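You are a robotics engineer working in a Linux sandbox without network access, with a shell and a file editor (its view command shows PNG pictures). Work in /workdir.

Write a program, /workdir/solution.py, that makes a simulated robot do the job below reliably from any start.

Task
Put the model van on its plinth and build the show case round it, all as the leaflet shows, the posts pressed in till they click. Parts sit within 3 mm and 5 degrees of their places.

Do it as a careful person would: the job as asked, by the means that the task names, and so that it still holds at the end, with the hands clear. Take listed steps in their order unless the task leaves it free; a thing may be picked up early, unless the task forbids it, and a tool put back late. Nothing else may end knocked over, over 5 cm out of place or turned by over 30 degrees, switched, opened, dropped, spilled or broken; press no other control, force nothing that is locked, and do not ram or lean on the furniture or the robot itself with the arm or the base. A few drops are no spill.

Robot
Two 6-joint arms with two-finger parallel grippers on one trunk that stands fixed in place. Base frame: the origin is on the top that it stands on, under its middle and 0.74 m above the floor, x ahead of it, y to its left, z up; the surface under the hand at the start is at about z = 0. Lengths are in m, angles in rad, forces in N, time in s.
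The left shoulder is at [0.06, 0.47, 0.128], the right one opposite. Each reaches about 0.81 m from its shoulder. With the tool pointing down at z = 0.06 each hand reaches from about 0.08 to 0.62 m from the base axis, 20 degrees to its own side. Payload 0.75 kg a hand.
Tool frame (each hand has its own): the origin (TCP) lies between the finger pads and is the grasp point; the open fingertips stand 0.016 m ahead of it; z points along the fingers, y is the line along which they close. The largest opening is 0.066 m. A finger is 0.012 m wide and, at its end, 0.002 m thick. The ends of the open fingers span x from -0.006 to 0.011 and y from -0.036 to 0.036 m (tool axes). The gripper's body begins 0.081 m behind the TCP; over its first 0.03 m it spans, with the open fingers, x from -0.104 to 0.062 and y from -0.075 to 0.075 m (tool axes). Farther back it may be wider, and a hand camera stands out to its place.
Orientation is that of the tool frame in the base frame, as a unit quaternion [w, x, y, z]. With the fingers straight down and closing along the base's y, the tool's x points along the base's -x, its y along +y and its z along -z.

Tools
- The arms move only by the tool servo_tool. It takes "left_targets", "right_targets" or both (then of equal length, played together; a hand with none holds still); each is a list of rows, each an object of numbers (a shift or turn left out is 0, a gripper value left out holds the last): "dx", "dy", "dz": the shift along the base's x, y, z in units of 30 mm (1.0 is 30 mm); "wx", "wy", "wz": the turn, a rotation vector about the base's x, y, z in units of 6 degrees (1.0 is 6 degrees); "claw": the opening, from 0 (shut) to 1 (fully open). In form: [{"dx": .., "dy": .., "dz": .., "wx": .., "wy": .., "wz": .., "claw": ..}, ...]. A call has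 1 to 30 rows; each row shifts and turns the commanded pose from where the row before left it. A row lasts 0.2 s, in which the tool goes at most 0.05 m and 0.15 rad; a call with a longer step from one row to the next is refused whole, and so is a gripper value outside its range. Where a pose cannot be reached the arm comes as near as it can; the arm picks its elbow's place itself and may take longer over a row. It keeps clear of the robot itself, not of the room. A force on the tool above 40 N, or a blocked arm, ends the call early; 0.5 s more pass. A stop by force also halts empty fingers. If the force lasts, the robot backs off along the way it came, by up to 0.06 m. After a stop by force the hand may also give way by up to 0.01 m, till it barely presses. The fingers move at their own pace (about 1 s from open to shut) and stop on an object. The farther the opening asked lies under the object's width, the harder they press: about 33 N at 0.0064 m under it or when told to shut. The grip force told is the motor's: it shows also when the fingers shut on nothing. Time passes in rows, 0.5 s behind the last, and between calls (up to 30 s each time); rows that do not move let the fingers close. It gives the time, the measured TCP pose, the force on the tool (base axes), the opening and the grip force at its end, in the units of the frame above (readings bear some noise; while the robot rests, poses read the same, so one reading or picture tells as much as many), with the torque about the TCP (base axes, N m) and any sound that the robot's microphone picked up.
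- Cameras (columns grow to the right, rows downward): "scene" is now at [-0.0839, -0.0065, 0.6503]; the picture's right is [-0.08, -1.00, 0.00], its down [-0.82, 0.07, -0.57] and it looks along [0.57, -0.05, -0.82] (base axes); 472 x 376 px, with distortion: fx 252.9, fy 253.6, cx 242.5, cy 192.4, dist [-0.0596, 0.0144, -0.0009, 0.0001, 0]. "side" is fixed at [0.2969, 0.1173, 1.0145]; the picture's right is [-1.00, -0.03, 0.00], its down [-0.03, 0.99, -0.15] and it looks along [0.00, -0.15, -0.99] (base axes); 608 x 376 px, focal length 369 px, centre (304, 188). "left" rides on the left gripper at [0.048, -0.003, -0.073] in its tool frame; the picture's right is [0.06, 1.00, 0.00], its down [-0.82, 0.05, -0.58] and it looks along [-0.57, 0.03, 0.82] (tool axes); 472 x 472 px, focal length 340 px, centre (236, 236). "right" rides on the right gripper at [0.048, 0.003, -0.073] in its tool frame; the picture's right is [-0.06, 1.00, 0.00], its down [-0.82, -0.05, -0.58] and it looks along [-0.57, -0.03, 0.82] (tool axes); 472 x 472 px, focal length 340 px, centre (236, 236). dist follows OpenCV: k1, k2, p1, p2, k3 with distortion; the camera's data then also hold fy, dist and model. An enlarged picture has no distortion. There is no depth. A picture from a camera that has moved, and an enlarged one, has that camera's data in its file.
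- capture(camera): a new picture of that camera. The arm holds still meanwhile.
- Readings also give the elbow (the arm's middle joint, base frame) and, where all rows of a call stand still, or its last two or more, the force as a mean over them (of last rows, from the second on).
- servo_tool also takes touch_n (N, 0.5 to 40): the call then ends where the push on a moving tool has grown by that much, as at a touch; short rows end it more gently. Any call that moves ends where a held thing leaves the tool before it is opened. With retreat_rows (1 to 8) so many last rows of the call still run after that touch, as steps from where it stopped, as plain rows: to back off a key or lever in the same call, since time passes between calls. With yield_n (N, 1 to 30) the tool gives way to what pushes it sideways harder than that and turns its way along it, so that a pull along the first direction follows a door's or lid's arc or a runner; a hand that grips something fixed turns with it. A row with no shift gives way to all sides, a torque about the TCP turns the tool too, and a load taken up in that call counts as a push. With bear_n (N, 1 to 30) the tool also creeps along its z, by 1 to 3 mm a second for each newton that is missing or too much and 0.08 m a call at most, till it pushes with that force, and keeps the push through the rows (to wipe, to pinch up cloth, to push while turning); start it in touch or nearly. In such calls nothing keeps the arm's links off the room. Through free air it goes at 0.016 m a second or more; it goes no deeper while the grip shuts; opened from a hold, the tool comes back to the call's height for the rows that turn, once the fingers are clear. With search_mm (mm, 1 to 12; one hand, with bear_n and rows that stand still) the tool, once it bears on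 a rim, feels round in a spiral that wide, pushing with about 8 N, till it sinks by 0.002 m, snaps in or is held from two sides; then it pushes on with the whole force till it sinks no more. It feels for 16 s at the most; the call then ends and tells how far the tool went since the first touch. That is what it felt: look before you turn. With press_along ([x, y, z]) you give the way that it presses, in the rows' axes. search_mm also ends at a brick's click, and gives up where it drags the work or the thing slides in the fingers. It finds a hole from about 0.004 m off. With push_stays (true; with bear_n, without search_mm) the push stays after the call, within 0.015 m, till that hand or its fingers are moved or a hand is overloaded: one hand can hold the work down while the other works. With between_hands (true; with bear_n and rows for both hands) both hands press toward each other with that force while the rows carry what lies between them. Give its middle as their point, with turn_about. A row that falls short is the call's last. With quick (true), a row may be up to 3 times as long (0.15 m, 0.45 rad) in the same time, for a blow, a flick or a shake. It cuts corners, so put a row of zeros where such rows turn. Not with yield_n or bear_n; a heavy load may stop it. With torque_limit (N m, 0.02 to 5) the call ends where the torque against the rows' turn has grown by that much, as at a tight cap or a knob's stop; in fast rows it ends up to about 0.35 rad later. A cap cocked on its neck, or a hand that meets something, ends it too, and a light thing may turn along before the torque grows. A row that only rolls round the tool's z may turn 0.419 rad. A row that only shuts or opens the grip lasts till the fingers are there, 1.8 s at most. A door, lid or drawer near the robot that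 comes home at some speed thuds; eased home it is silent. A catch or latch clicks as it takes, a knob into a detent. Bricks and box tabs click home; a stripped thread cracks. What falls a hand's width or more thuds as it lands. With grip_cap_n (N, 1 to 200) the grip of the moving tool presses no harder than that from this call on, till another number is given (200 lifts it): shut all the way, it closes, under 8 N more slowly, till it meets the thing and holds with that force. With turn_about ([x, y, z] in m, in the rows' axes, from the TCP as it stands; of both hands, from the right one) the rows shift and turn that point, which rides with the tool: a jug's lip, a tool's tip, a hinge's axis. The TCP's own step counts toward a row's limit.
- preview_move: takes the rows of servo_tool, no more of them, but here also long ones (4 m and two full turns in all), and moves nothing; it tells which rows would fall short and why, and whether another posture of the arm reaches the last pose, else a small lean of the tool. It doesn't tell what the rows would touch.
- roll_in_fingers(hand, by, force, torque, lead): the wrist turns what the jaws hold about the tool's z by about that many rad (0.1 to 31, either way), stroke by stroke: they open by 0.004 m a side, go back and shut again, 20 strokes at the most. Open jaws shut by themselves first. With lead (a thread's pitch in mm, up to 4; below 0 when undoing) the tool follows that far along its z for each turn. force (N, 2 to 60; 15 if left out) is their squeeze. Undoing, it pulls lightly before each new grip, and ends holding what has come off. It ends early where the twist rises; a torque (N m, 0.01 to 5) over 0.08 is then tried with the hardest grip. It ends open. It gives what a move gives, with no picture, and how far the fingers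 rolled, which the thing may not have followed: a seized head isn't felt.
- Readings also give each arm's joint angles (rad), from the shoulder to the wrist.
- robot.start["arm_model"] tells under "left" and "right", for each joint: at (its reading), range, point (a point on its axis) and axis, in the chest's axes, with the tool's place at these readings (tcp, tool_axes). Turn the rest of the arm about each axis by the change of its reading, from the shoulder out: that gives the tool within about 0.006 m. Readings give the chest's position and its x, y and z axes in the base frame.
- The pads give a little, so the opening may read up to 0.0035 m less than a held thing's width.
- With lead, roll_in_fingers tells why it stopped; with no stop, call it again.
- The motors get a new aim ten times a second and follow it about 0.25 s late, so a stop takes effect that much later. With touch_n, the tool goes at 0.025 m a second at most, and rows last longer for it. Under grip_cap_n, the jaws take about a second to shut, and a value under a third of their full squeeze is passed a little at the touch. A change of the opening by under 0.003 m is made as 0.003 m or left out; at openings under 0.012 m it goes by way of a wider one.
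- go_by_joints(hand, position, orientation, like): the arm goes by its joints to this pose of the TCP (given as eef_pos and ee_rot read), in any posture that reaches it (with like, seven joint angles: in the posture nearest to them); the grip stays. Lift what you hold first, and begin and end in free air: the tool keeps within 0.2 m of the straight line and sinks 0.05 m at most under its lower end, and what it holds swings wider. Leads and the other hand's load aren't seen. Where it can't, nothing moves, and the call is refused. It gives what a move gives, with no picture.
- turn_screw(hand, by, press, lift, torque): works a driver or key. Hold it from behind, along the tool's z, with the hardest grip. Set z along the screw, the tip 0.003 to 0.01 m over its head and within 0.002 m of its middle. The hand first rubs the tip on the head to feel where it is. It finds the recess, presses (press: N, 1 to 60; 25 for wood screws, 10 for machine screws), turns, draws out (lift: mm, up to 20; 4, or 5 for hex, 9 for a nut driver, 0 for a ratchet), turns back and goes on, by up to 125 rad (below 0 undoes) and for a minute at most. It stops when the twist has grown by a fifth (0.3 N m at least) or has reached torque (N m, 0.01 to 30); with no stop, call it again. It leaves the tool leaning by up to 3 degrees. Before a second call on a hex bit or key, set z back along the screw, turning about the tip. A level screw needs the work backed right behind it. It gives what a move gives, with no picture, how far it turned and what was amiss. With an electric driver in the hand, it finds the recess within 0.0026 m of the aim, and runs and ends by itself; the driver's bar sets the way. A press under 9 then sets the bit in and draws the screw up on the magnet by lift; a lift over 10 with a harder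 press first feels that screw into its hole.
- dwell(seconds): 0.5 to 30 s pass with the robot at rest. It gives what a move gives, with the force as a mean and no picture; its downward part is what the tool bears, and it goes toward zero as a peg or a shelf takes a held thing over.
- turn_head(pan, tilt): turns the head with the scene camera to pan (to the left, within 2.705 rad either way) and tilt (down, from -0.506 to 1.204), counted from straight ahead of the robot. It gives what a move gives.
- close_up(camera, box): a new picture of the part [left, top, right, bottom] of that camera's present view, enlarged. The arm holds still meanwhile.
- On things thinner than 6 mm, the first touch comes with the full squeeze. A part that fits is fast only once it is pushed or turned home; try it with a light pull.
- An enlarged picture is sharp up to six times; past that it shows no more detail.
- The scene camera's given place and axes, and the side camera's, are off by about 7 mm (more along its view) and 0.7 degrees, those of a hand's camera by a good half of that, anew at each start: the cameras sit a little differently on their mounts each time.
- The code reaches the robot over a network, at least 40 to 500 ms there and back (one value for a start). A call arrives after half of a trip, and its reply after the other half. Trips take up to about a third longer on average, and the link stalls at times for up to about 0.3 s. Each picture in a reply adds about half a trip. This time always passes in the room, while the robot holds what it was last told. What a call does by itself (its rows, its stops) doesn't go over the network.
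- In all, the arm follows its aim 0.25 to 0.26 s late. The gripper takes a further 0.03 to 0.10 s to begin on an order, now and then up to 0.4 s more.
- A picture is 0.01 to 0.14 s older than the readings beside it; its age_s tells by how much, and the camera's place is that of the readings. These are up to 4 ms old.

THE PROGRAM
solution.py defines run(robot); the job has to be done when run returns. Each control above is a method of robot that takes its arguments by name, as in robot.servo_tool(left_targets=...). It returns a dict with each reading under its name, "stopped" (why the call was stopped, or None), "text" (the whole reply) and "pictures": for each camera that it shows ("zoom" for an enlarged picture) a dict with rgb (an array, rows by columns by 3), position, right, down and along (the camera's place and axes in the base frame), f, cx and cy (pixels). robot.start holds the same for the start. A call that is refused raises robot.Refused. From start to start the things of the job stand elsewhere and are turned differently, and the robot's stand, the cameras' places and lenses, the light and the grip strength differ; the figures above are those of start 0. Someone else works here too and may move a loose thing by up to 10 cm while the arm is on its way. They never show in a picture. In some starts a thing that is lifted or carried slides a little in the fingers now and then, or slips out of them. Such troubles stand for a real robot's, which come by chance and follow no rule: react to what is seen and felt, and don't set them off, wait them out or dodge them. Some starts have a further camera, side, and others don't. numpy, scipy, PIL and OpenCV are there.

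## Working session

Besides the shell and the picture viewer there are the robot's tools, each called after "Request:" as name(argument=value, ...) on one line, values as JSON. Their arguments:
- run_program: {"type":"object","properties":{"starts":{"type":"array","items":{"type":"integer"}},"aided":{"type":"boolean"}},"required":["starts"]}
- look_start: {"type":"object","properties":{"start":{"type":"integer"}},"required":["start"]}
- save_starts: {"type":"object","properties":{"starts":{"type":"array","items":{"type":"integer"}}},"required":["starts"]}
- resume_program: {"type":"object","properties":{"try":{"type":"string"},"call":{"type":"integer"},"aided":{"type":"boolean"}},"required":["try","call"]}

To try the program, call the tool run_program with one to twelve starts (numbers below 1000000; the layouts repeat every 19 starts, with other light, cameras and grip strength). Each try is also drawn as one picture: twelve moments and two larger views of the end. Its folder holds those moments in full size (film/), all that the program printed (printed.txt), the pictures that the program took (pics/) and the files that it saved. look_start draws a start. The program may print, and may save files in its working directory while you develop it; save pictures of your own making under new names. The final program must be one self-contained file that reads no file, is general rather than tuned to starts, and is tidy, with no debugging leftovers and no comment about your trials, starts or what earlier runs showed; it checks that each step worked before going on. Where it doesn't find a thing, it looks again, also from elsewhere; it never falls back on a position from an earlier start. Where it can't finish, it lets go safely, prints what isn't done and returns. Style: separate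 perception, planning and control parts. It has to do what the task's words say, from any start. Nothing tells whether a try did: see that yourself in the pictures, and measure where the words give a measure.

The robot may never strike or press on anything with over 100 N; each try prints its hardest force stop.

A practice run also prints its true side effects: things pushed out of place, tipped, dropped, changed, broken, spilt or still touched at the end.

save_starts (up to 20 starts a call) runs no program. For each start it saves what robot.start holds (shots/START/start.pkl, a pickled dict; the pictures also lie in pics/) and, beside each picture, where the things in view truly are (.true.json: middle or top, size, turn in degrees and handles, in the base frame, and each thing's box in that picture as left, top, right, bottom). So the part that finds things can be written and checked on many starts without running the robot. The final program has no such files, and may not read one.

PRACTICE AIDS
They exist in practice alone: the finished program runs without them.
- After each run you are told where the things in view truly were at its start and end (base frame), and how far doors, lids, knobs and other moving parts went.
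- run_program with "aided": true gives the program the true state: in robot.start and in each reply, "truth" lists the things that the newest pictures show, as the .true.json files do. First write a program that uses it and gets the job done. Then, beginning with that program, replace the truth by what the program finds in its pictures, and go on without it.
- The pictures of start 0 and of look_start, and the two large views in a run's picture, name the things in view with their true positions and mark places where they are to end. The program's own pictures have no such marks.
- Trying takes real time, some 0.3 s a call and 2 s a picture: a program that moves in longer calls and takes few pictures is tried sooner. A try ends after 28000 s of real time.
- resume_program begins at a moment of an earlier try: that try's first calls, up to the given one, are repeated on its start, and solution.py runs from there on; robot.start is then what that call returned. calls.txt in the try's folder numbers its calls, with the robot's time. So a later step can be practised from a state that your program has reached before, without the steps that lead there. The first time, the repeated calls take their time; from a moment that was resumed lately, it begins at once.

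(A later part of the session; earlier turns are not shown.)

```bash
cd /workdir && ls && wc -l src/*.py && cat fd.py && cat drop.py && cat dbg.py && cat x2.py && cat build.py
```

```text
__pycache__
bdm.py
bp.py
build.py
cal_arm.py
cal_b.py
cal_b2.py
cal_f.py
cal_lid.py
cal_step.py
cal_van.py
calib.py
cams.pkl
cams2.pkl
dbg.py
dev.py
drop.py
e10.py
e4.py
e5.py
e6.py
e7.py
e8.py
e9.py
ed.py
exp_head.py
fb.py
fd.py
ff.pkl
ff.py
force.py
fr.py
gate.py
hs.py
ideal.py
lk
lk.py
lks.py
mont.py
mt.py
nom.py
old
ov_van.py
pics
plan3.py
plm.sh
plot.py
pr.py
rec.py
rect.py
replay.py
res.sh
rl.py
rnd.py
rp
rp19
runs
scanp.py
scanq.py
shapes_dev.py
shares.py
shots
slips.py
sm.sh
snapf.py
solution.py
src
src_v19
src_v21
src_v23
src_v26pre
src_v31
src_v32
start0
summ.py
t1.py
t2.py
t3.py
t_kin.py
tq.py
x1.py
x2.py
x3.py
x4.py
  154 src/a_geom.py
  333 src/b_model.py
  322 src/c_track.py
  506 src/d_see.py
  284 src/e_plan.py
  165 src/f_arm.py
  296 src/g_job.py
 2060 total
"""find fallen parts in recorded mosaics"""
import sys,os,pickle,build,numpy as np,cv2,time
os.makedirs('/workdir/lk',exist_ok=True); os.system('rm -f /workdir/lk/*'); os.chdir('/workdir/lk')
G={'__name__':'s'}; exec(build.source()+open('/workdir/dbg.py').read(),G); globals().update({k:v for k,v in G.items() if k[0]!='_'})
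TRUTH={'027_start117':(-20,{'long pane':[(330,-258,16),(409,-149,20)],'short pane':[(248,-179,17),(371,-302,24)],'post':[(429,329,21),(369,225,15),(361,133,15),(453,59,15)]}),
'028_start116':(-70,{'long pane':[(368,-305,40),(453,-308,46)],'short pane':[(261,-79,24),(327,-294,39)],'post':[(422,256,26),(368,105,29),(376,109,15),(426,-47,15)]}),
'029_start112':(-20,{'long pane':[(424,-175,27),(388,-94,30)],'short pane':[(280,-199,40),(332,-145,17)],'post':[(396,310,22),(458,180,22),(427,191,45),(310,-84,64)]})}
def setup(run):
    st,mos=pickle.load(open(f'/workdir/runs/{run}/mosaic.pkl','rb')); start=pickle.load(open(f'/workdir/runs/{run}/rec.pkl','rb'))
    class R:
        Refused=KeyError
        def dwell(s,seconds): return dict(b.link.reading)
        def close_up(s,camera,box):
            big,meta=mos[camera]; w=b.eyes.wide[camera]; l,t,r,u=box; W,H=w.size; k=W/(r-l)
            crop=big[5*t:5*u,5*l:5*r]; rgb=cv2.resize(crop,(W,round((u-t)*k)),interpolation=cv2.INTER_AREA if k<5 else cv2.INTER_CUBIC)
            return {'pictures':{'zoom':dict(meta,rgb=rgb,f=w.f*k,cx=(w.centre[0]+.5-l)*k,cy=(w.centre[1]+.5-t)*k)},'text':''}
    R.start=start; b=Builder(R()); b.link.reading=st['reading']; b.link.tools=st['tools']; restore(b,st); b.eyes.first_view=first_view(b,'025_'+run[4:]); return b
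if __name__=='__main__':
  G['log']=lambda *a:0
  for run,(y0,truth) in TRUTH.items():
    b=setup(run)
    for kind in(POST,LONG_PANE,SHORT_PANE):
        for _ in truth[kind.name]:
            t=time.time(); ok=b.eyes.find(kind,lost=True); A=[f.agreement() for f in FITS]
            if not ok: print(run,kind.name,'NOT FOUND',['%.2f'%a[0] for a in A[1::2]]); break
            p=b.bench.parts[-1]; e=min((p.middle()*1e3+(338,y0,0)-x for x in truth[kind.name]),key=norm)
            print(run,kind.name,(p.middle()*1e3+(338,y0,0)).round(),'err',e.round(1),'lean %.0f'%(lean_of(p.T)/DEG),'z',p.T[:3,2].round(1),' '.join('%.2f'%a[0] for a in A[1::2]),'%.0fs'%(time.time()-t))
    v=b.eyes.view('scene',slab(10,0,170,390,(0,))*MM); im=cv2.resize(v.rgb[:,:,::-1],None,fx=3,fy=3,interpolation=cv2.INTER_CUBIC).clip(0,255).astype(np.uint8)
    for p in b.bench.parts[2:]:
        for a,c in (v.project(apply(p.T,p.shape.lines))*3+1).round().astype(int): cv2.line(im,a,c,(0,255,0))
        cv2.circle(im,(v.project(p.T[:3,3])*3+1).round().astype(int),4,(0,0,255),-1)
    cv2.imwrite(run+'.png',im[300:900])
# dev: lets parts fall on their way, to see how they come to lie
def drop(b,part,place,share):
    tr=b.planner.step([part],place); b.pick(tr); h=tr.hand; arm=b.arms[h]
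    path=b.planner.route(h.update(),raised(tr.goal.T@inverse(part.local),part.kind.depth+HOVER),h.read('opening'),part)
    n=int(share*(len(path)-1))
    if n>1: arm.follow(path[:n+1])
    log('DROP',part.name,share,(part.T[:3,3]*1e3).round())
    arm.set_fingers(part.kind.width+10*MM); arm.set_fingers(part.kind.width+10*MM); b.bench.parts.remove(part); arm.rise(30*MM); b.park(h)
def drops(b,shares):
    TRACE[0]=False
    for place,s in zip(b.bench.places[1:9],shares):
        if s is None: continue
        ps=b.bench.loose(place.kind); drop(b,b.planner.step(ps,place).part,place,s)
    save(b,'dropped'); b.link.call('dwell',seconds=1)
    for k,y in enumerate((240,0,-240)): cv2.imwrite(f'tile{k}.png',b.eyes.picture('scene',slab(10,y,190,150,(0,))*MM)['rgb'][:,:,::-1])
def mosaic(b):
    """every camera's whole view at five times the size"""
    b.eyes.look(b.hands); out={}
    for name,wide in b.eyes.wide.items():
        W,H=wide.size; big=np.zeros((H*5,W*5,3),np.float32); cnt=np.zeros((H*5,W*5,1),np.float32); w,h=W//5+4,H//5+4
        for i in range(5):
            for j in range(5):
                if name=='scene' and j in(0,4): continue
                x,y=round(i*(W-w)/4),round(j*(H-h)/4); p=b.link.picture(name,(x,y,x+w,y+h)); v=View(p,None)
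                R=stated_camera(p)[:3,:3]
                if not cnt.any(): R0=R; first=p
                K=np.array([[v.f,0,v.centre[0]],[0,v.f,v.centre[1]],[0,0,1]]); K0=np.array([[wide.f*5,0,(wide.centre[0]+.5)*5-.5],[0,wide.f*5,(wide.centre[1]+.5)*5-.5],[0,0,1]])
                M=K0@np.linalg.inv(K); m=cv2.warpPerspective(np.ones(v.rgb.shape[:2],np.float32),M,(W*5,H*5))>0.999
                big[m]=cv2.warpPerspective(v.rgb,M,(W*5,H*5),flags=cv2.INTER_CUBIC)[m]; cnt[m]=1
        out[name]=(big.clip(0,255).astype(np.uint8),{k:v for k,v in first.items() if k!='rgb'})
    pickle.dump((state(b.eyes),out),open('mosaic.pkl','wb'))
# development hooks (never part of the final file)
import time,pickle,os
np.set_printoptions(suppress=True,precision=2,linewidth=220)
LOG=open('o.txt','w',buffering=1) if os.getcwd()!='/workdir' else None
import re
def log(*a): print(re.sub(r'\[ ','[',re.sub(' +',' ',' '.join(map(str,a)))).replace('. ',' ').replace('.]',']').replace('-0 ','0 ').replace(' ]',']'),file=LOG)
def mmdeg(g): return g/spread(MM,DEG)
def draw(e,sc=1):
    im=(255*(e.view.rgb[:,:,::-1].clip(0,255)/255)**0.7).astype(np.uint8); im=cv2.resize(im,None,fx=sc,fy=sc,interpolation=cv2.INTER_CUBIC)
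    for p,m,q in zip(e.pixel,e.misses(),e.quality):
        c=(0,255,0) if abs(m)<0.6 else (0,255,255) if abs(m)<1.3 else (0,0,255)
        if q<0.1: c=(255,0,255)
        cv2.circle(im,tuple(np.round(((p+0.5)*sc-0.5)*16).astype(int)),8*sc,c,-1,shift=4)
    return im
def sheet(edges,sc=1):
    ims=[draw(e,sc) for e in edges]; return np.hstack([np.pad(i,((0,472*sc-i.shape[0]),(0,0),(0,0))) for i in ims])
FITS=[]
_refine=Fit.refine
def refine(self,*a,**k):
    r=_refine(self,*a,**k); FITS.append(self); del FITS[:-24]; return r
Fit.refine=refine
NLOOK=[0]
def snap(tag):
    NLOOK[0]+=1
    if FITS and FITS[-1].edges: cv2.imwrite(f'L{NLOOK[0]:03d}_{tag}.jpg',sheet(FITS[-1].edges),[cv2.IMWRITE_JPEG_QUALITY,92])
    return NLOOK[0]
def ags(): return ' '.join(('%.2f/%d'%f.agreement()).lstrip('0') for f in FITS if f.edges)
NOTES=[]
def noted(name,tag):
    old=getattr(Observer,name)
    def new(self,*a,**k):
        FITS.clear(); r=old(self,*a,**k); A=[f.agreement() for f in FITS] or [(0,0)]; i=int(np.argmax([x[0] for x in A]))
        NOTES.append(tag(a)+('%.2f/%d'%A[i]).lstrip('0')+(f'({i+1}:{len(A)})' if len(A)>1 else '')+('' if r else '!')); return r
    setattr(Observer,name,new)
noted('follow',lambda a:a[1][0].name[0].upper() if a[1][0].name in('board','plinth') else '*'); noted('locate',lambda a:a[1].side[0])
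def wrap(name):
    old=getattr(Observer,name)
    def new(self,*a,**k):
        FITS.clear(); t=time.process_time(); r=old(self,*a,**k)
        x=(self.bench.parts[-1].T if r else pose()) if name=='find' else self.bench.fixtures[-1].T if name=='find_leaflet' else a[0].camera.local if name=='find_fingers' else self.hands[0].calibration.base
        log(f'#{snap(name)}',name,getattr(a[0],'name','') if a else '',r,ags(),mmdeg(gap(x,pose())),'%.1fs'%(time.process_time()-t)); return r
    setattr(Observer,name,new)
for n in('find','find_leaflet','find_board','find_fingers'): wrap(n)
PICS=[]; LOOKS=open('looks.pkl','wb') if LOG else None
_picture=Link.picture
def picture(self,*a): r=_picture(self,*a); PICS.append(r); return r
Link.picture=picture
_look=Observer.look
Link.settle=lambda self:None
def look(self,hands,part=None,*a,**k):
    FITS.clear(); NOTES.clear(); t=time.process_time(); self.link.call('dwell',seconds=0.6); H=[h.update().T for h in hands]; P=part.local if part else None
    st=pickle.dumps(state(self)); pics=PICS[:]=[]
    r=_look(self,hands,part,*a,**k)
    if LOG: pickle.dump(dict(id=NLOOK[0]+1,state=st,hands=[h.side for h in hands],part=part and self.bench.parts.index(part),a=a,k=k,pics=PICS[:],start=NLOOK[0]<0),LOOKS); LOOKS.flush()
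    s=f"#{snap((part.name if part else 'hand').replace(' ',''))} look t={self.link.reading['t']:.0f} {r} [{' '.join(NOTES)}] "+' '.join(h.side[0]+str(mmdeg(gap(h.T,T)).round(1)) for h,T in zip(hands[:1],H))+(f" bd{mmdeg(gap(self.bench.board.T,pose()))[[0,1,5]].round(1)} pl{mmdeg(gap(self.bench.plinth.local,pose()))[[0,1,5]].round(1)}" if k.get('scene') or a[:1]==(True,) else '')
    if part: s+=f" part{mmdeg(gap(part.local,P)).round(1)}"+(f" off{mmdeg(gap(WATCH[0].T,WATCH[1].T)).round(1)}" if WATCH else '')
    log(s); return r
Observer.look=look
_call=Link.call
def call(self,name,**a):
    r=_call(self,name,**a)
    extra=[l for l in r['text'].split('\n') if l and not l.startswith(('t:','left_','right_','chest','head','left joints','right joints','stops so far','stopped in'))] if name not in('close_up','capture') else []
    if extra or r['stopped']: log('   !!',name,'t=%.0f'%r['t'],r['stopped'],[e[:200] for e in extra])
    return r
Link.call=call
class Recorder:
    def __init__(s,robot):
        s.robot=robot; s.start=robot.start; s.Refused=robot.Refused; s.f=open('rec.pkl','wb'); pickle.dump(robot.start,s.f)
    def __getattr__(s,name):
        def f(**a):
            r=getattr(s.robot,name)(**a); NCALL[0]+=1; pickle.dump((name,a,r),s.f); s.f.flush(); return r
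        return f
def recorded(robot): return robot if getattr(type(robot),'replaying',False) else Recorder(robot)

LINK=[None]; NCALL=[0]; TRACE=[True]
_send=Arm.send
def send(self,steps,opening=None,**o):
    before=self.hand.update().T; r=_send(self,steps,opening,**o); tot=np.sum(steps,0); h=self.hand
    if TRACE[0]: log(f"  c{NCALL[0]} {h.side[0]} n{len(steps)} cmd{mmdeg(tot).round(1)} did{mmdeg(gap(h.T,before)).round(1)} F{np.array(h.read('wrist_force')).round(0)} op{h.read('opening')*1e3:.1f}",o or '',(f"off{mmdeg(gap(WATCH[0].T,WATCH[1].T)).round(1)}" if WATCH else ''))
    return r
Arm.send=send
WATCH=[]
def state(e):
    B=e.bench
    return dict(n=NCALL[0],scene=e.cameras['scene'].T,tools=dict(e.link.tools),reading={k:v for k,v in e.link.reading.items() if k!='pictures'},
        hands=[(h.camera.local,{k:v for k,v in vars(h.calibration).items() if k!='kinematics'}) for h in e.hands],
        leaflet=[f.T for f in B.fixtures[2:]],plinth=B.plinth.T,board=B.board.T,places=[p.part and B.parts.index(p.part) for p in B.places],extra=[{k:v for k,v in vars(p).items() if isinstance(v,bool)} for p in B.places],
        parts=[(p.kind.name,p.local,p.installed,p.parent and getattr(p.parent,'side',None) or p.parent and p.parent.name,p.grip) for p in B.parts])
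def restore(b,st):
    b.eyes.cameras['scene'].local=st['scene']
    for h,(c,v) in zip(b.hands,st['hands']): h.camera.local=c; vars(h.calibration).update(v); h.update()
    b.bench.fixtures[2:]=[Body('leaflet',LEAFLET,T) for T in st['leaflet']]; b.bench.parts=[]; b.bench.board.T=st.get('board',pose()); b.bench.plinth.T=st['plinth']
    for name,T,inst,par,*grip in st['parts']:
        p=Part({k.name:k for _,k,_ in LEAFLET_ORDER}[name],T); p.installed=inst; p.grip=grip[0] if grip else inverse(T); p.parent={'plinth':b.bench.plinth,'board':b.bench.board,**{h.side:h for h in b.hands}}.get(par or ('board' if 'board' not in st and name not in('van','lid') else None)); b.bench.parts.append(p)
    for p,k,e in zip(b.bench.places,st['places'],st['extra']): p.part=None if k is None else b.bench.parts[k]; vars(p).update(e)
def save(b,tag): pickle.dump(state(b.eyes),open(f'state_{NCALL[0]}.pkl','wb')); log('== saved',tag,'at call',NCALL[0])
def first_view(b,run_dir):
    f=open(f'/workdir/runs/{run_dir}/rec.pkl','rb'); pickle.load(f); wide=b.eyes.wide['scene']; old=b.link.picture; b.link.picture=lambda c,box:box
    box=[int(e) for e in b.eyes.picture('scene',WHOLE_BENCH)]; del b.link.picture
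    for _ in range(40):
        name,a,r=pickle.load(f)
        if name=='close_up' and a['box']==box: return View(r['pictures']['zoom'],wide.camera)
def load(robot,run_dir,n):
    st=pickle.load(open(f'/workdir/runs/{run_dir}/state_{n}.pkl','rb')); NCALL[0]=n
    robot.start=pickle.load(open(f'/workdir/runs/{run_dir}/rec.pkl','rb')); b=Builder(robot)
    if isinstance(robot,Recorder): robot.f.seek(0); robot.f.truncate(); pickle.dump(robot.start,robot.f)
    b.link.call('dwell',seconds=0.5); restore(b,st); b.eyes.first_view=first_view(b,run_dir); return b
def hook(name,before=None,after=None):
    old=getattr(Builder,name)
    def new(self,*a,**k):
        if before: before(self,*a,**k)
        try: r=old(self,*a,**k)
        except Trouble as e: log('TROUBLE in',name,e); raise
        if after: after(self,r,*a,**k)
        return r
    setattr(Builder,name,new)
def _pick(b,tr): WATCH.clear(); log('PICK',tr.part.name,tr.hand.side,'cost %.1f'%tr.cost,'from',(tr.part.T[:3,3]*1e3).round(),'toolz',(tr.goal.T@tr.grip)[:3,2])
def _put(b,tr,goal,*a,**k): WATCH[:]=[tr.part,goal]
def _press(b,place): WATCH[:]=[place.part,Frame(nearest_twin(POST,place.T,place.part.T))]; log('PRESS',place.name)
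def _end(b,r,place):
    if WATCH: log('END',place.name,place.done(),'t=%.0f'%b.link.reading['t'],mmdeg(gap(WATCH[0].T,WATCH[1].T)).round(1)); WATCH.clear(); save(b,'done')
hook('survey',after=lambda b,r:save(b,'survey')); hook('pick',_pick); hook('put',_put); hook('install',after=_end); hook('press',_press,_end); hook('audit',lambda b:(WATCH.clear(),log('AUDIT')),lambda b,r:save(b,'audit')); hook('recover',lambda b:(WATCH.clear(),log('RECOVER')))
_run=run
def run(robot): _run(recorded(robot))
exec(open('/workdir/dbg.py').read())
import glob,sys
def source(): return ''.join(open(f).read() for f in sorted(glob.glob('/workdir/src/*.py')))
if __name__=='__main__':
    s=source()
    if len(sys.argv)>1: s+='\n\n'+open(sys.argv[1]).read()
    open('/workdir/solution.py','w').write(s); compile(s,'solution.py','exec'); print(len(s.split('\n')),'lines')
```

```bash
cd /workdir && cat src/a_geom.py src/b_model.py
```

```text
"""Puts the model van on its plinth and builds the show case round it.

Parts of this file:
  geometry    poses and the arms' kinematics
  models      shapes of the kit's parts and of the hand
  perception  fits those shapes to the edges in the pictures
  planning    picks hand, grasp and route for each part
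  control     moves the arms and carries out the leaflet's steps

World poses are 4 x 4 matrices in the board's frame: the origin lies on the table under the
plinth's middle, x points away from the name plate, y to the left, z up.
"""
import collections
import contextlib
import itertools
import math
import re
from typing import NamedTuple

import cv2
import numpy as np
from scipy.ndimage import gaussian_filter1d, maximum_filter1d
from scipy.spatial import ConvexHull
from scipy.spatial.transform import Rotation

MM = 1e-3
DEG = np.pi / 180
UP = np.array([0.0, 0.0, 1.0])


# ======================================================================================
# Geometry
# ======================================================================================

def turn(vector):
    return cv2.Rodrigues(np.asarray(vector, float))[0]


def about_y(angle):
    c, s = math.cos(angle), math.sin(angle)
    return np.array([[c, 0, s], [0, 1, 0], [-s, 0, c]])


def about_z(angle):
    c, s = math.cos(angle), math.sin(angle)
    return np.array([[c, -s, 0], [s, c, 0], [0, 0, 1]])


def turn_vector(rot):
    return Rotation.from_matrix(rot).as_rotvec()


def pose(position=(0, 0, 0), rot=None):
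    T = np.eye(4)
    T[:3, 3] = position
    if rot is not None:
        T[:3, :3] = rot
    return T


def flat_pose(x, y, z, yaw=0.0):
    return pose((x, y, z), about_z(yaw))


def inverse(T):
    return pose(-T[:3, :3].T @ T[:3, 3], T[:3, :3].T)


def apply(T, points):
    return np.asarray(points, float) @ T[:3, :3].T + T[:3, 3]


def shifted(T, shift):
    return pose(T[:3, 3] + shift, T[:3, :3])


def raised(T, height):
    return shifted(T, (0, 0, height))


def nudged(T, step):
    """T shifted by step[:3] and turned about its own origin by step[3:], in the outer axes."""
    return pose(T[:3, 3] + step[:3], turn(step[3:]) @ T[:3, :3])


def gap(goal, T):
    """The step that nudges T to goal."""
    return np.r_[goal[:3, 3] - T[:3, 3], turn_vector(goal[:3, :3] @ T[:3, :3].T)]


def local_step(step):
    return pose(step[:3], turn(step[3:]))


def cross_matrix(v):
    return np.array([[0, -v[2], v[1]], [v[2], 0, -v[0]], [-v[1], v[0], 0]])


def nearest_rotation(matrix):
    u, _, vt = np.linalg.svd(matrix)
    return u @ vt


def yaw_of(T):
    return np.arctan2(T[1, 0] - T[0, 1], T[0, 0] + T[1, 1])


def lean_of(T):
    return np.arccos(np.clip(T[2, 2], -1, 1))


def norm(v):
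    return float(np.linalg.norm(v))


def spread(shift, angle):
    """Six standard deviations, from a shift's and a turn's (one number or three each)."""
    return np.r_[np.broadcast_to(shift, 3), np.broadcast_to(angle, 3)].astype(float)


class Kinematics:
    """An arm in the base frame. Its joints: waist, shoulder, elbow, forearm roll, wrist bend, wrist roll."""

    def __init__(self, model, chest):
        self.shoulder, elbow, wrist = (np.array(model["point"])[k] + chest for k in (1, 3, 5))
        self.lengths = norm(elbow - self.shoulder), norm(wrist - elbow), norm(model["tcp"] + chest - wrist)

    def chain(self, q):
        """The frames of upper arm, forearm and tool, each with its z along the link."""
        upper = pose(self.shoulder, about_z(q[0]) @ about_y(q[1]))
        fore = upper @ pose((0, 0, self.lengths[0]), about_y(q[2]) @ about_z(q[3]))
        wrist = fore @ pose((0, 0, self.lengths[1]), about_y(q[4]) @ about_z(q[5]))
        return upper, fore, wrist @ pose((0, 0, self.lengths[2]))

    def forward(self, q):
        return self.chain(q)[2]

    def jacobian(self, q):
        upper, fore, tool = self.chain(q)
        wrist = apply(fore, (0, 0, self.lengths[1]))
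        points = np.array([self.shoulder, self.shoulder, fore[:3, 3], wrist, wrist, wrist])
        axes = np.array([UP, upper[:3, 1], upper[:3, 1], fore[:3, 2], fore[:3, 1], tool[:3, 2]])
        return np.vstack([np.cross(axes, tool[:3, 3] - points).T, axes.T])

    def solve(self, tool):
        """The joint angles with the elbow up; out of reach, those of the stretched arm."""
        upper, fore, hand = self.lengths
        x, y, z = tool[:3, 3] - hand * tool[:3, 2] - self.shoulder
        elbow = math.acos(max(-1, min(1, (x * x + y * y + z * z - upper ** 2 - fore ** 2) / (2 * upper * fore))))
        shoulder = math.atan2(math.hypot(x, y), z) - math.atan2(fore * math.sin(elbow), upper + fore * math.cos(elbow))
        waist = math.atan2(y, x)
        rest = (about_z(waist) @ about_y(shoulder + elbow)).T @ tool[:3, :3]
        return np.array([waist, shoulder, elbow, math.atan2(rest[1, 2], rest[0, 2]),
                         math.acos(max(-1, min(1, rest[2, 2]))), math.atan2(rest[2, 1], -rest[2, 0])])


# ======================================================================================
# Models
# ======================================================================================

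MATERIALS = {
    "room": (190, 165, 125), "mat": (150, 185, 220), "rim": (70, 55, 35), "paper": (215, 215, 210),
    "walnut": (112, 78, 58), "walnut side": (55, 45, 42), "hole": (45, 30, 22),
    "beech": (205, 168, 115), "beech side": (115, 92, 55), "post": (24, 27, 32), "finger": (48, 46, 43),
    "frame": (76, 80, 72), "frame side": (34, 38, 34), "teal": (32, 105, 100), "cream": (200, 192, 179),
    "tyre": (22, 22, 24), "hub": (160, 175, 190), "brass": (140, 98, 18), "glass": (120, 145, 150),
    "hidden": (0, 0, 0),
}
MATERIAL = {name: k for k, name in enumerate(MATERIALS)}
COLOURS = np.array(list(MATERIALS.values()), float)


def edge_tables():
    """For each pair of materials: the direction of the change in colour, and how far to trust it."""
    change = COLOURS[None] - COLOURS[:, None]
    grey = change.mean(2, keepdims=True)
    contrast = grey + 2.5 * (change - grey)
    contrast /= np.linalg.norm(contrast, axis=2, keepdims=True) + 1e-9
    trust = (np.linalg.norm(change, axis=2) > 45).astype(float)
    for first, second, value in (
            ("room", "beech", 0), ("room", "beech side", 0), ("room", "cream", 0), ("paper", "mat", 0),
            ("walnut side", "mat", 0.15), ("beech side", "mat", 0.15), ("walnut side", "walnut", 0),
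            ("rim", "room", 0.1), ("hole", "walnut", 0.3), ("frame", "post", 0.3), ("frame", "tyre", 0.3),
            ("frame", "frame side", 0.3), ("frame", "walnut side", 0), ("frame", "teal", 0.3),
            ("frame side", "walnut", 0.5), ("glass", "mat", 0), ("hidden", None, 0)):
        rows, columns = MATERIAL[first], slice(None) if second is None else MATERIAL[second]
        trust[rows, columns] = trust[columns, rows] = value
    return contrast, trust


CONTRAST, EDGE_TRUST = edge_tables()


class Solid:
    """A convex solid round some corners (mm); side is the material of the faces that don't look up."""

    def __init__(self, corners, material, side=None, traced=True):
        self.corners = np.asarray(corners, float) * MM
        hull = ConvexHull(self.corners)
        planes, face = np.unique(np.round(hull.equations, 6) + 0.0, axis=0, return_inverse=True)
        self.normals, self.offsets = planes[:, :3], -planes[:, 3]
        self.materials = MATERIAL[material], MATERIAL[side or material]
        pairs = {tuple(sorted(np.delete(simplex, k))) for i, simplex in enumerate(hull.simplices) for k in range(3)
                 if face[i] != face[hull.neighbors[i, k]]}
        self.lines = self.corners[np.array(sorted(pairs))] if traced and material != "hidden" else np.zeros((0, 2, 3))


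class Shape:
    """Solids for looking at, lines to trace besides their edges, and eight-cornered blocks to keep clear of.

    The real thing's edges lie within precision (mm) of the model's.
    """

    def __init__(self, solids, bulk=None, lines=(), precision=0.2):
        self.solids, self.precision = solids, precision * MM
        self.lines = np.concatenate([solid.lines for solid in solids] + [np.reshape(lines, (-1, 2, 3)) * MM])
        self.bulk = np.array([solid.corners for solid in solids]) if bulk is None else np.array(bulk, float) * MM
        corners = self.bulk.reshape(-1, 3)
        self.middle = (corners.min(0) + corners.max(0)) / 2


class Frame:
    """A pose that may ride on another frame."""

    def __init__(self, T, parent=None):
        self.parent, self.local = parent, np.array(T)

    @property
    def T(self):
        return self.local if self.parent is None else self.parent.T @ self.local

    @T.setter
    def T(self, T):
        self.local = T if self.parent is None else inverse(self.parent.T) @ T

    def rides_on(self, frame):
        return self is frame or (self.parent is not None and self.parent.rides_on(frame))

    def attach(self, parent):
        T, self.parent = self.T, parent
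        self.T = T


def set_poses(frames, poses):
    for frame, T in zip(frames, poses):
        frame.T = T


class Body(Frame):
    def __init__(self, name, shape, T, parent=None):
        super().__init__(T, parent)
        self.name, self.shape = name, shape

    def bulk(self, T=None):
        return apply(self.T if T is None else T, self.shape.bulk)

    def corners(self, T=None):
        return self.bulk(T).reshape(-1, 3)

    def middle(self):
        return apply(self.T, self.shape.middle)


def block(xs, ys, zs):
    return np.array(list(itertools.product(xs, ys, zs)), float)


def slab(x, y, half_x, half_y, zs):
    return block((x - half_x, x + half_x), (y - half_y, y + half_y), zs)


def rounded(half_x, rear, front, z, radius):
    """The corners of a level rectangle with rounded corners."""
    return [(side * (half_x - a), y, z) for side in (-1, 1)
            for a, b in ((0, radius), (0.3 * radius, 0.3 * radius), (radius, 0)) for y in (rear + b, front - b)]


def circle(radius, count):
    return [(radius * math.cos(a), radius * math.sin(a)) for a in np.arange(count) * 2 * np.pi / count]


# The kit's measures, in millimetres.
MAT_TOP, PLINTH_TOP, RACK_FLOOR, SOCKET_FLOOR, CASE_TOP = 8, 28, 9, 18, 89
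SOCKETS = ((45, -80), (-45, -80), (45, 80), (-45, 80))
POST_RACK = ((90, 161), (90, 211), (90, 261), (90, 311))
LONG_RACKS, SHORT_RACKS = ((30, -236), (115, -236)), ((-58, -178), (-58, -300))
LONG_HALF, SHORT_HALF, PANE_HEIGHT, POST_HEIGHT = 75.4, 40.4, 60.4, 72


def board_shape():
    racks = [slab(90, 236, 13.95, 91.9, (MAT_TOP, 19))]
    racks += [slab(x, y, 8.92, half + 6.45, (MAT_TOP, 21))
              for places, half in ((LONG_RACKS, LONG_HALF), (SHORT_RACKS, SHORT_HALF)) for x, y in places]
    return Shape([Solid(slab(20, 0, 144.8, 369.7, (0, MAT_TOP)), "mat", "rim")]
                 + [Solid(rack, "beech", "beech side") for rack in racks])


def plinth_shape():
    body = slab(0, 0, 58.9, 93.9, (MAT_TOP, PLINTH_TOP))
    holes = [Solid(slab(x, y, 7.55, 7.55, (PLINTH_TOP - 1, PLINTH_TOP + 0.002)), "hole") for x, y in SOCKETS]
    return Shape([Solid(body, "walnut", "walnut side")] + holes, [body])


def leaflet_shape():
    sheet = [(x + behind, y, z) for x, z in ((0, 1), (152, 264)) for y in (-210, 210) for behind in (0, 2)]
    return Shape([Solid(sheet, "paper")])


def post_shape():
    """A foot, and on it a core with four ribs; the grooves between them widen at the top."""
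    ribs = [np.vstack([block((2 * a, 6.88 * a), (2 * b, 6.88 * b), (11, POST_HEIGHT - 4)),
                       block((3.25 * a, 6.88 * a), (3.25 * b, 6.88 * b), (POST_HEIGHT,))])
            for a in (-1, 1) for b in (-1, 1)]
    trunk = [slab(0, 0, 6.88, 6.88, (0, 11)), slab(0, 0, 3.25, 3.25, (11, POST_HEIGHT))]
    return Shape([Solid(corners, "post") for corners in trunk + ribs], [slab(0, 0, 7, 7, (0, POST_HEIGHT))])


def pane_shape(half):
    """The dark frame that runs round inside the glass."""
    bars = (((-half, half), (1.5, 4)), ((-half, half), (57.1, 59.5)),
            ((-half, 4.4 - half), (1.5, 59.5)), ((half - 4.4, half), (1.5, 59.5)))
    return Shape([Solid(block((-1.6, 1.6), ys, zs), "frame", "frame side") for ys, zs in bars],
                 [slab(0, 0, 1.5, half, (0, PANE_HEIGHT))])


def lid_shape():
    frame = slab(0, 0, 56.1, 91.1, (0, 9.5))
    knob = [Solid([(x, y, z) for radius, z in rings for x, y in circle(radius, 16)], "brass")
            for rings in (((7, 9.5), (4, 13)), ((4, 13), (4, 19)), ((9.1, 19), (9.1, 28), (7.7, 30)))]
    return Shape([Solid(frame, "walnut", "walnut side"), Solid(slab(0, 0, 36.6, 71.6, (8.5, 9.502)), "glass")] + knob,
                 [frame, slab(0, 0, 9, 9, (9.5, 30))], precision=0.3)


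def van_shape():
    """The van with its bonnet toward y and its origin on the ground between the wheels."""
    body = rounded(22.9, -59.2, 57.7, 7.7, 2) + rounded(22.9, -59.2, 57.7, 23.3, 2) + rounded(22.9, -59.2, 49.2, 28, 2)
    cabin = rounded(21.5, -58.4, 28.1, 28, 3) + rounded(21.5, -55.6, 20.1, 44.4, 3) + rounded(19.4, -53.5, 18, 46.5, 3)
    screen = [(x, y - inset, z) for x in (-17.6, 17.6) for y, z in ((28.12, 28), (21.24, 42.1)) for inset in (0, 1)]
    solids = [Solid(body, "teal"), Solid(cabin, "cream"), Solid(screen, "tyre")]
    solids += [Solid(slab(0, y, 21, 2, (7, 12)), "hidden") for y in (-60, 59)]
    for side in (-1, 1):
        window = ((-5.1, 29.5), (22.4, 29.5), (-5.1, 41.5), (16.6, 41.5))
        solids.append(Solid([(side * x, y, z) for x in (20.5, 21.51) for y, z in window], "tyre"))
        for axle in (-35.1, 35.1):
            for radius, xs, material in ((9.1, (17, 23.95), "tyre"), (6.3, (23, 23.96), "hub")):
                solids.append(Solid([(side * x, axle + y, 9.3 + z) for x in xs for y, z in circle(radius, 12)], material))
    bulk = [block((-24, 24), (-62, 60), (0, 28)), block((-21.5, 21.5), (-58, 28), (28, 47))]
    return Shape(solids, bulk, precision=0.5)


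def finger_shape(side):
    """A finger in the hand's frame, with the hand shut."""
    tip = np.array([(7.9, 0, 14.4), (-2.04, 0, 14.4), (7.9, 1.7, 14.4), (-2.04, 1.7, 14.4)]) * (1, side, 1)
    base = np.array([(31.5, 6.6, -50), (-25.65, 6.6, -50), (20.35, 30.8, -50), (-14.5, 30.8, -50)]) * (1, side, 1)
    slant = base - tip
    return Shape([Solid(np.vstack([tip, tip + 1.27 * slant]), "finger", traced=False)],
                 lines=[tip[:2], (tip[1], tip[1] + 0.6 * slant[1]), (tip[2], tip[2] + 0.4 * slant[2])])


def hidden_shape(*blocks):
    return Shape([Solid(corners, "hidden") for corners in blocks])


BOARD, PLINTH, LEAFLET = board_shape(), plinth_shape(), leaflet_shape()
FULL_OPENING = 66 * MM
FINGERS = {side: finger_shape(side) for side in (-1, 1)}
PALM = hidden_shape(block((-35, 35), (-75, 75), (-115, -81)), block((-104, -30), (-28, 28), (-135, -81)),
                    block((30, 62), (-22, 22), (-115, -78)), block((-40, 35), (-40, 40), (-235, -115)))
UPPER_ARM, FOREARM = hidden_shape(slab(-10, 0, 55, 45, (0, 330))), hidden_shape(slab(0, 0, 32, 42, (-30, 320)))


class Kind(NamedTuple):
    """A kind of part. It is gripped across its x, or at any of turns equal steps round its z."""
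    name: str
    shape: Shape
    colours: tuple      # the materials to find it by, if any, the most telling first
    leans: tuple        # how it may come to rest after a fall, in degrees about its y
    likeness: int       # how many turns round z leave it the same
    turns: int
    width: float        # between the pads
    slack: float        # how much wider the fingers open for it
    grip_height: float
    grip_offsets: tuple
    side_grip: tuple    # y, z and width of the grip that it's lifted by when it has fallen over
    depth: float        # how far it sinks into its place

    def width_in(self, grip):
        return self.side_grip[2] if abs(grip[2, 1]) > 0.7 else self.width

    def opening(self, grip):
        return min(self.width_in(grip) + self.slack, FULL_OPENING)


def millimetres(*values):
    return tuple(value * MM for value in values)


VAN = Kind("van", van_shape(), ("teal", "cream"), leans=(90, -90), likeness=1, turns=2, width=45 * MM, slack=17 * MM,
           grip_height=30 * MM, grip_offsets=millimetres(-5, -35), side_grip=millimetres(8, 27, 39), depth=2 * MM)
POST = Kind("post", post_shape(), (), leans=(90,), likeness=4, turns=4, width=14 * MM, slack=16 * MM,
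            grip_height=59 * MM, grip_offsets=(0,), side_grip=millimetres(0, 12, 14), depth=10 * MM)
LONG_PANE = Kind("long pane", pane_shape(LONG_HALF), (), leans=(30, 60, 90), likeness=2, turns=2, width=3 * MM,
                 slack=13 * MM, grip_height=49 * MM, grip_offsets=(0,),
                 side_grip=millimetres(48, PANE_HEIGHT / 2, PANE_HEIGHT), depth=61 * MM)
SHORT_PANE = LONG_PANE._replace(name="short pane", shape=pane_shape(SHORT_HALF), grip_offsets=millimetres(0, -15, 15),
                                side_grip=millimetres(30, PANE_HEIGHT / 2, PANE_HEIGHT))
LID = Kind("lid", lid_shape(), ("walnut", "brass"), leans=(), likeness=2, turns=24, width=18 * MM, slack=22 * MM,
           grip_height=28 * MM, grip_offsets=(0,), side_grip=(), depth=4 * MM)


class Part(Body):
    def __init__(self, kind, T, parent=None):
        super().__init__(kind.name, kind.shape, T, parent)
        self.kind, self.installed, self.grip = kind, False, None

    def fallen(self):
        return lean_of(self.T) > 35 * DEG

    def drift(self):
        """How far the part lies off its planned grip, in the hand's axes."""
        return gap(self.local @ self.grip, pose())

    def between_pads(self):
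        """Its pose in the hand as the pads set it: straight between them, unless it is plainly wedged askew."""
        if norm(self.drift()[[3, 5]]) > 4 * DEG:
            return self.local
        return local_step(self.drift() * (1, 0, 1, 0, 1, 0)) @ inverse(self.grip)


def spot(x, y, z, yaw=0.0):
    return flat_pose(x * MM, y * MM, z * MM, yaw)


class Place(Frame):
    """Where the leaflet wants a part, on the plinth."""

    def __init__(self, name, kind, T, plinth):
        super().__init__(T, plinth)
        self.name, self.kind, self.part, self.clicked = name, kind, None, False

    def done(self):
        return self.part is not None and (self.clicked or self.kind is not POST)


CORNERS = ("back right", "front right", "back left", "front left")
LEAFLET_ORDER = ([("van", VAN, spot(0, 1, PLINTH_TOP - 2))]
                 + [(f"{corner} post", POST, spot(x, y, SOCKET_FLOOR)) for corner, (x, y) in zip(CORNERS, SOCKETS)]
                 + [("back pane", LONG_PANE, spot(45, 0, PLINTH_TOP)),
                    ("left pane", SHORT_PANE, spot(0, 80, PLINTH_TOP, 90 * DEG)),
                    ("right pane", SHORT_PANE, spot(0, -80, PLINTH_TOP, 90 * DEG)),
                    ("front pane", LONG_PANE, spot(-45, 0, PLINTH_TOP)),
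                    ("lid", LID, spot(0, 0, CASE_TOP - 4))])


class Bench:
    """What is believed to be where."""

    def __init__(self):
        self.board = Body("board", BOARD, pose())
        self.plinth = Body("plinth", PLINTH, pose(), self.board)
        self.fixtures = [self.board, self.plinth]
        self.slots = [(kind, spot(x, y, RACK_FLOOR)) for kind, places in (
            (POST, POST_RACK), (LONG_PANE, LONG_RACKS), (SHORT_PANE, SHORT_RACKS)) for x, y in places]
        self.parts = [Part(kind, T, self.board) for kind, T in self.slots]
        self.places = [Place(*step, self.plinth) for step in LEAFLET_ORDER]

    def loose(self, kind):
        return [part for part in self.parts if part.kind is kind and not part.installed]

    def next_place(self):
        return next((place for place in self.places if not place.done()), None)

    def free_slots(self, kind):
        """The poses in the racks and on the plinth in which no part of this kind is known to stand."""
        slots = [self.board.T @ T for each, T in self.slots if each is kind]
        slots += [place.T for place in self.places if place.kind is kind]
        return [T for T in slots if all(norm(gap(T, part.T)[:3]) > 10 * MM for part in self.parts)]

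    def bodies(self):
        return self.fixtures + self.parts

    def floor(self, point):
        """The height of the plinth, the mat or the table under a point."""
        for corners in (self.plinth.corners(), self.board.bulk()[0]):
            if (point[:2] > corners.min(0)[:2]).all() and (point[:2] < corners.max(0)[:2]).all():
                return corners[:, 2].max()
        return 0.0
```

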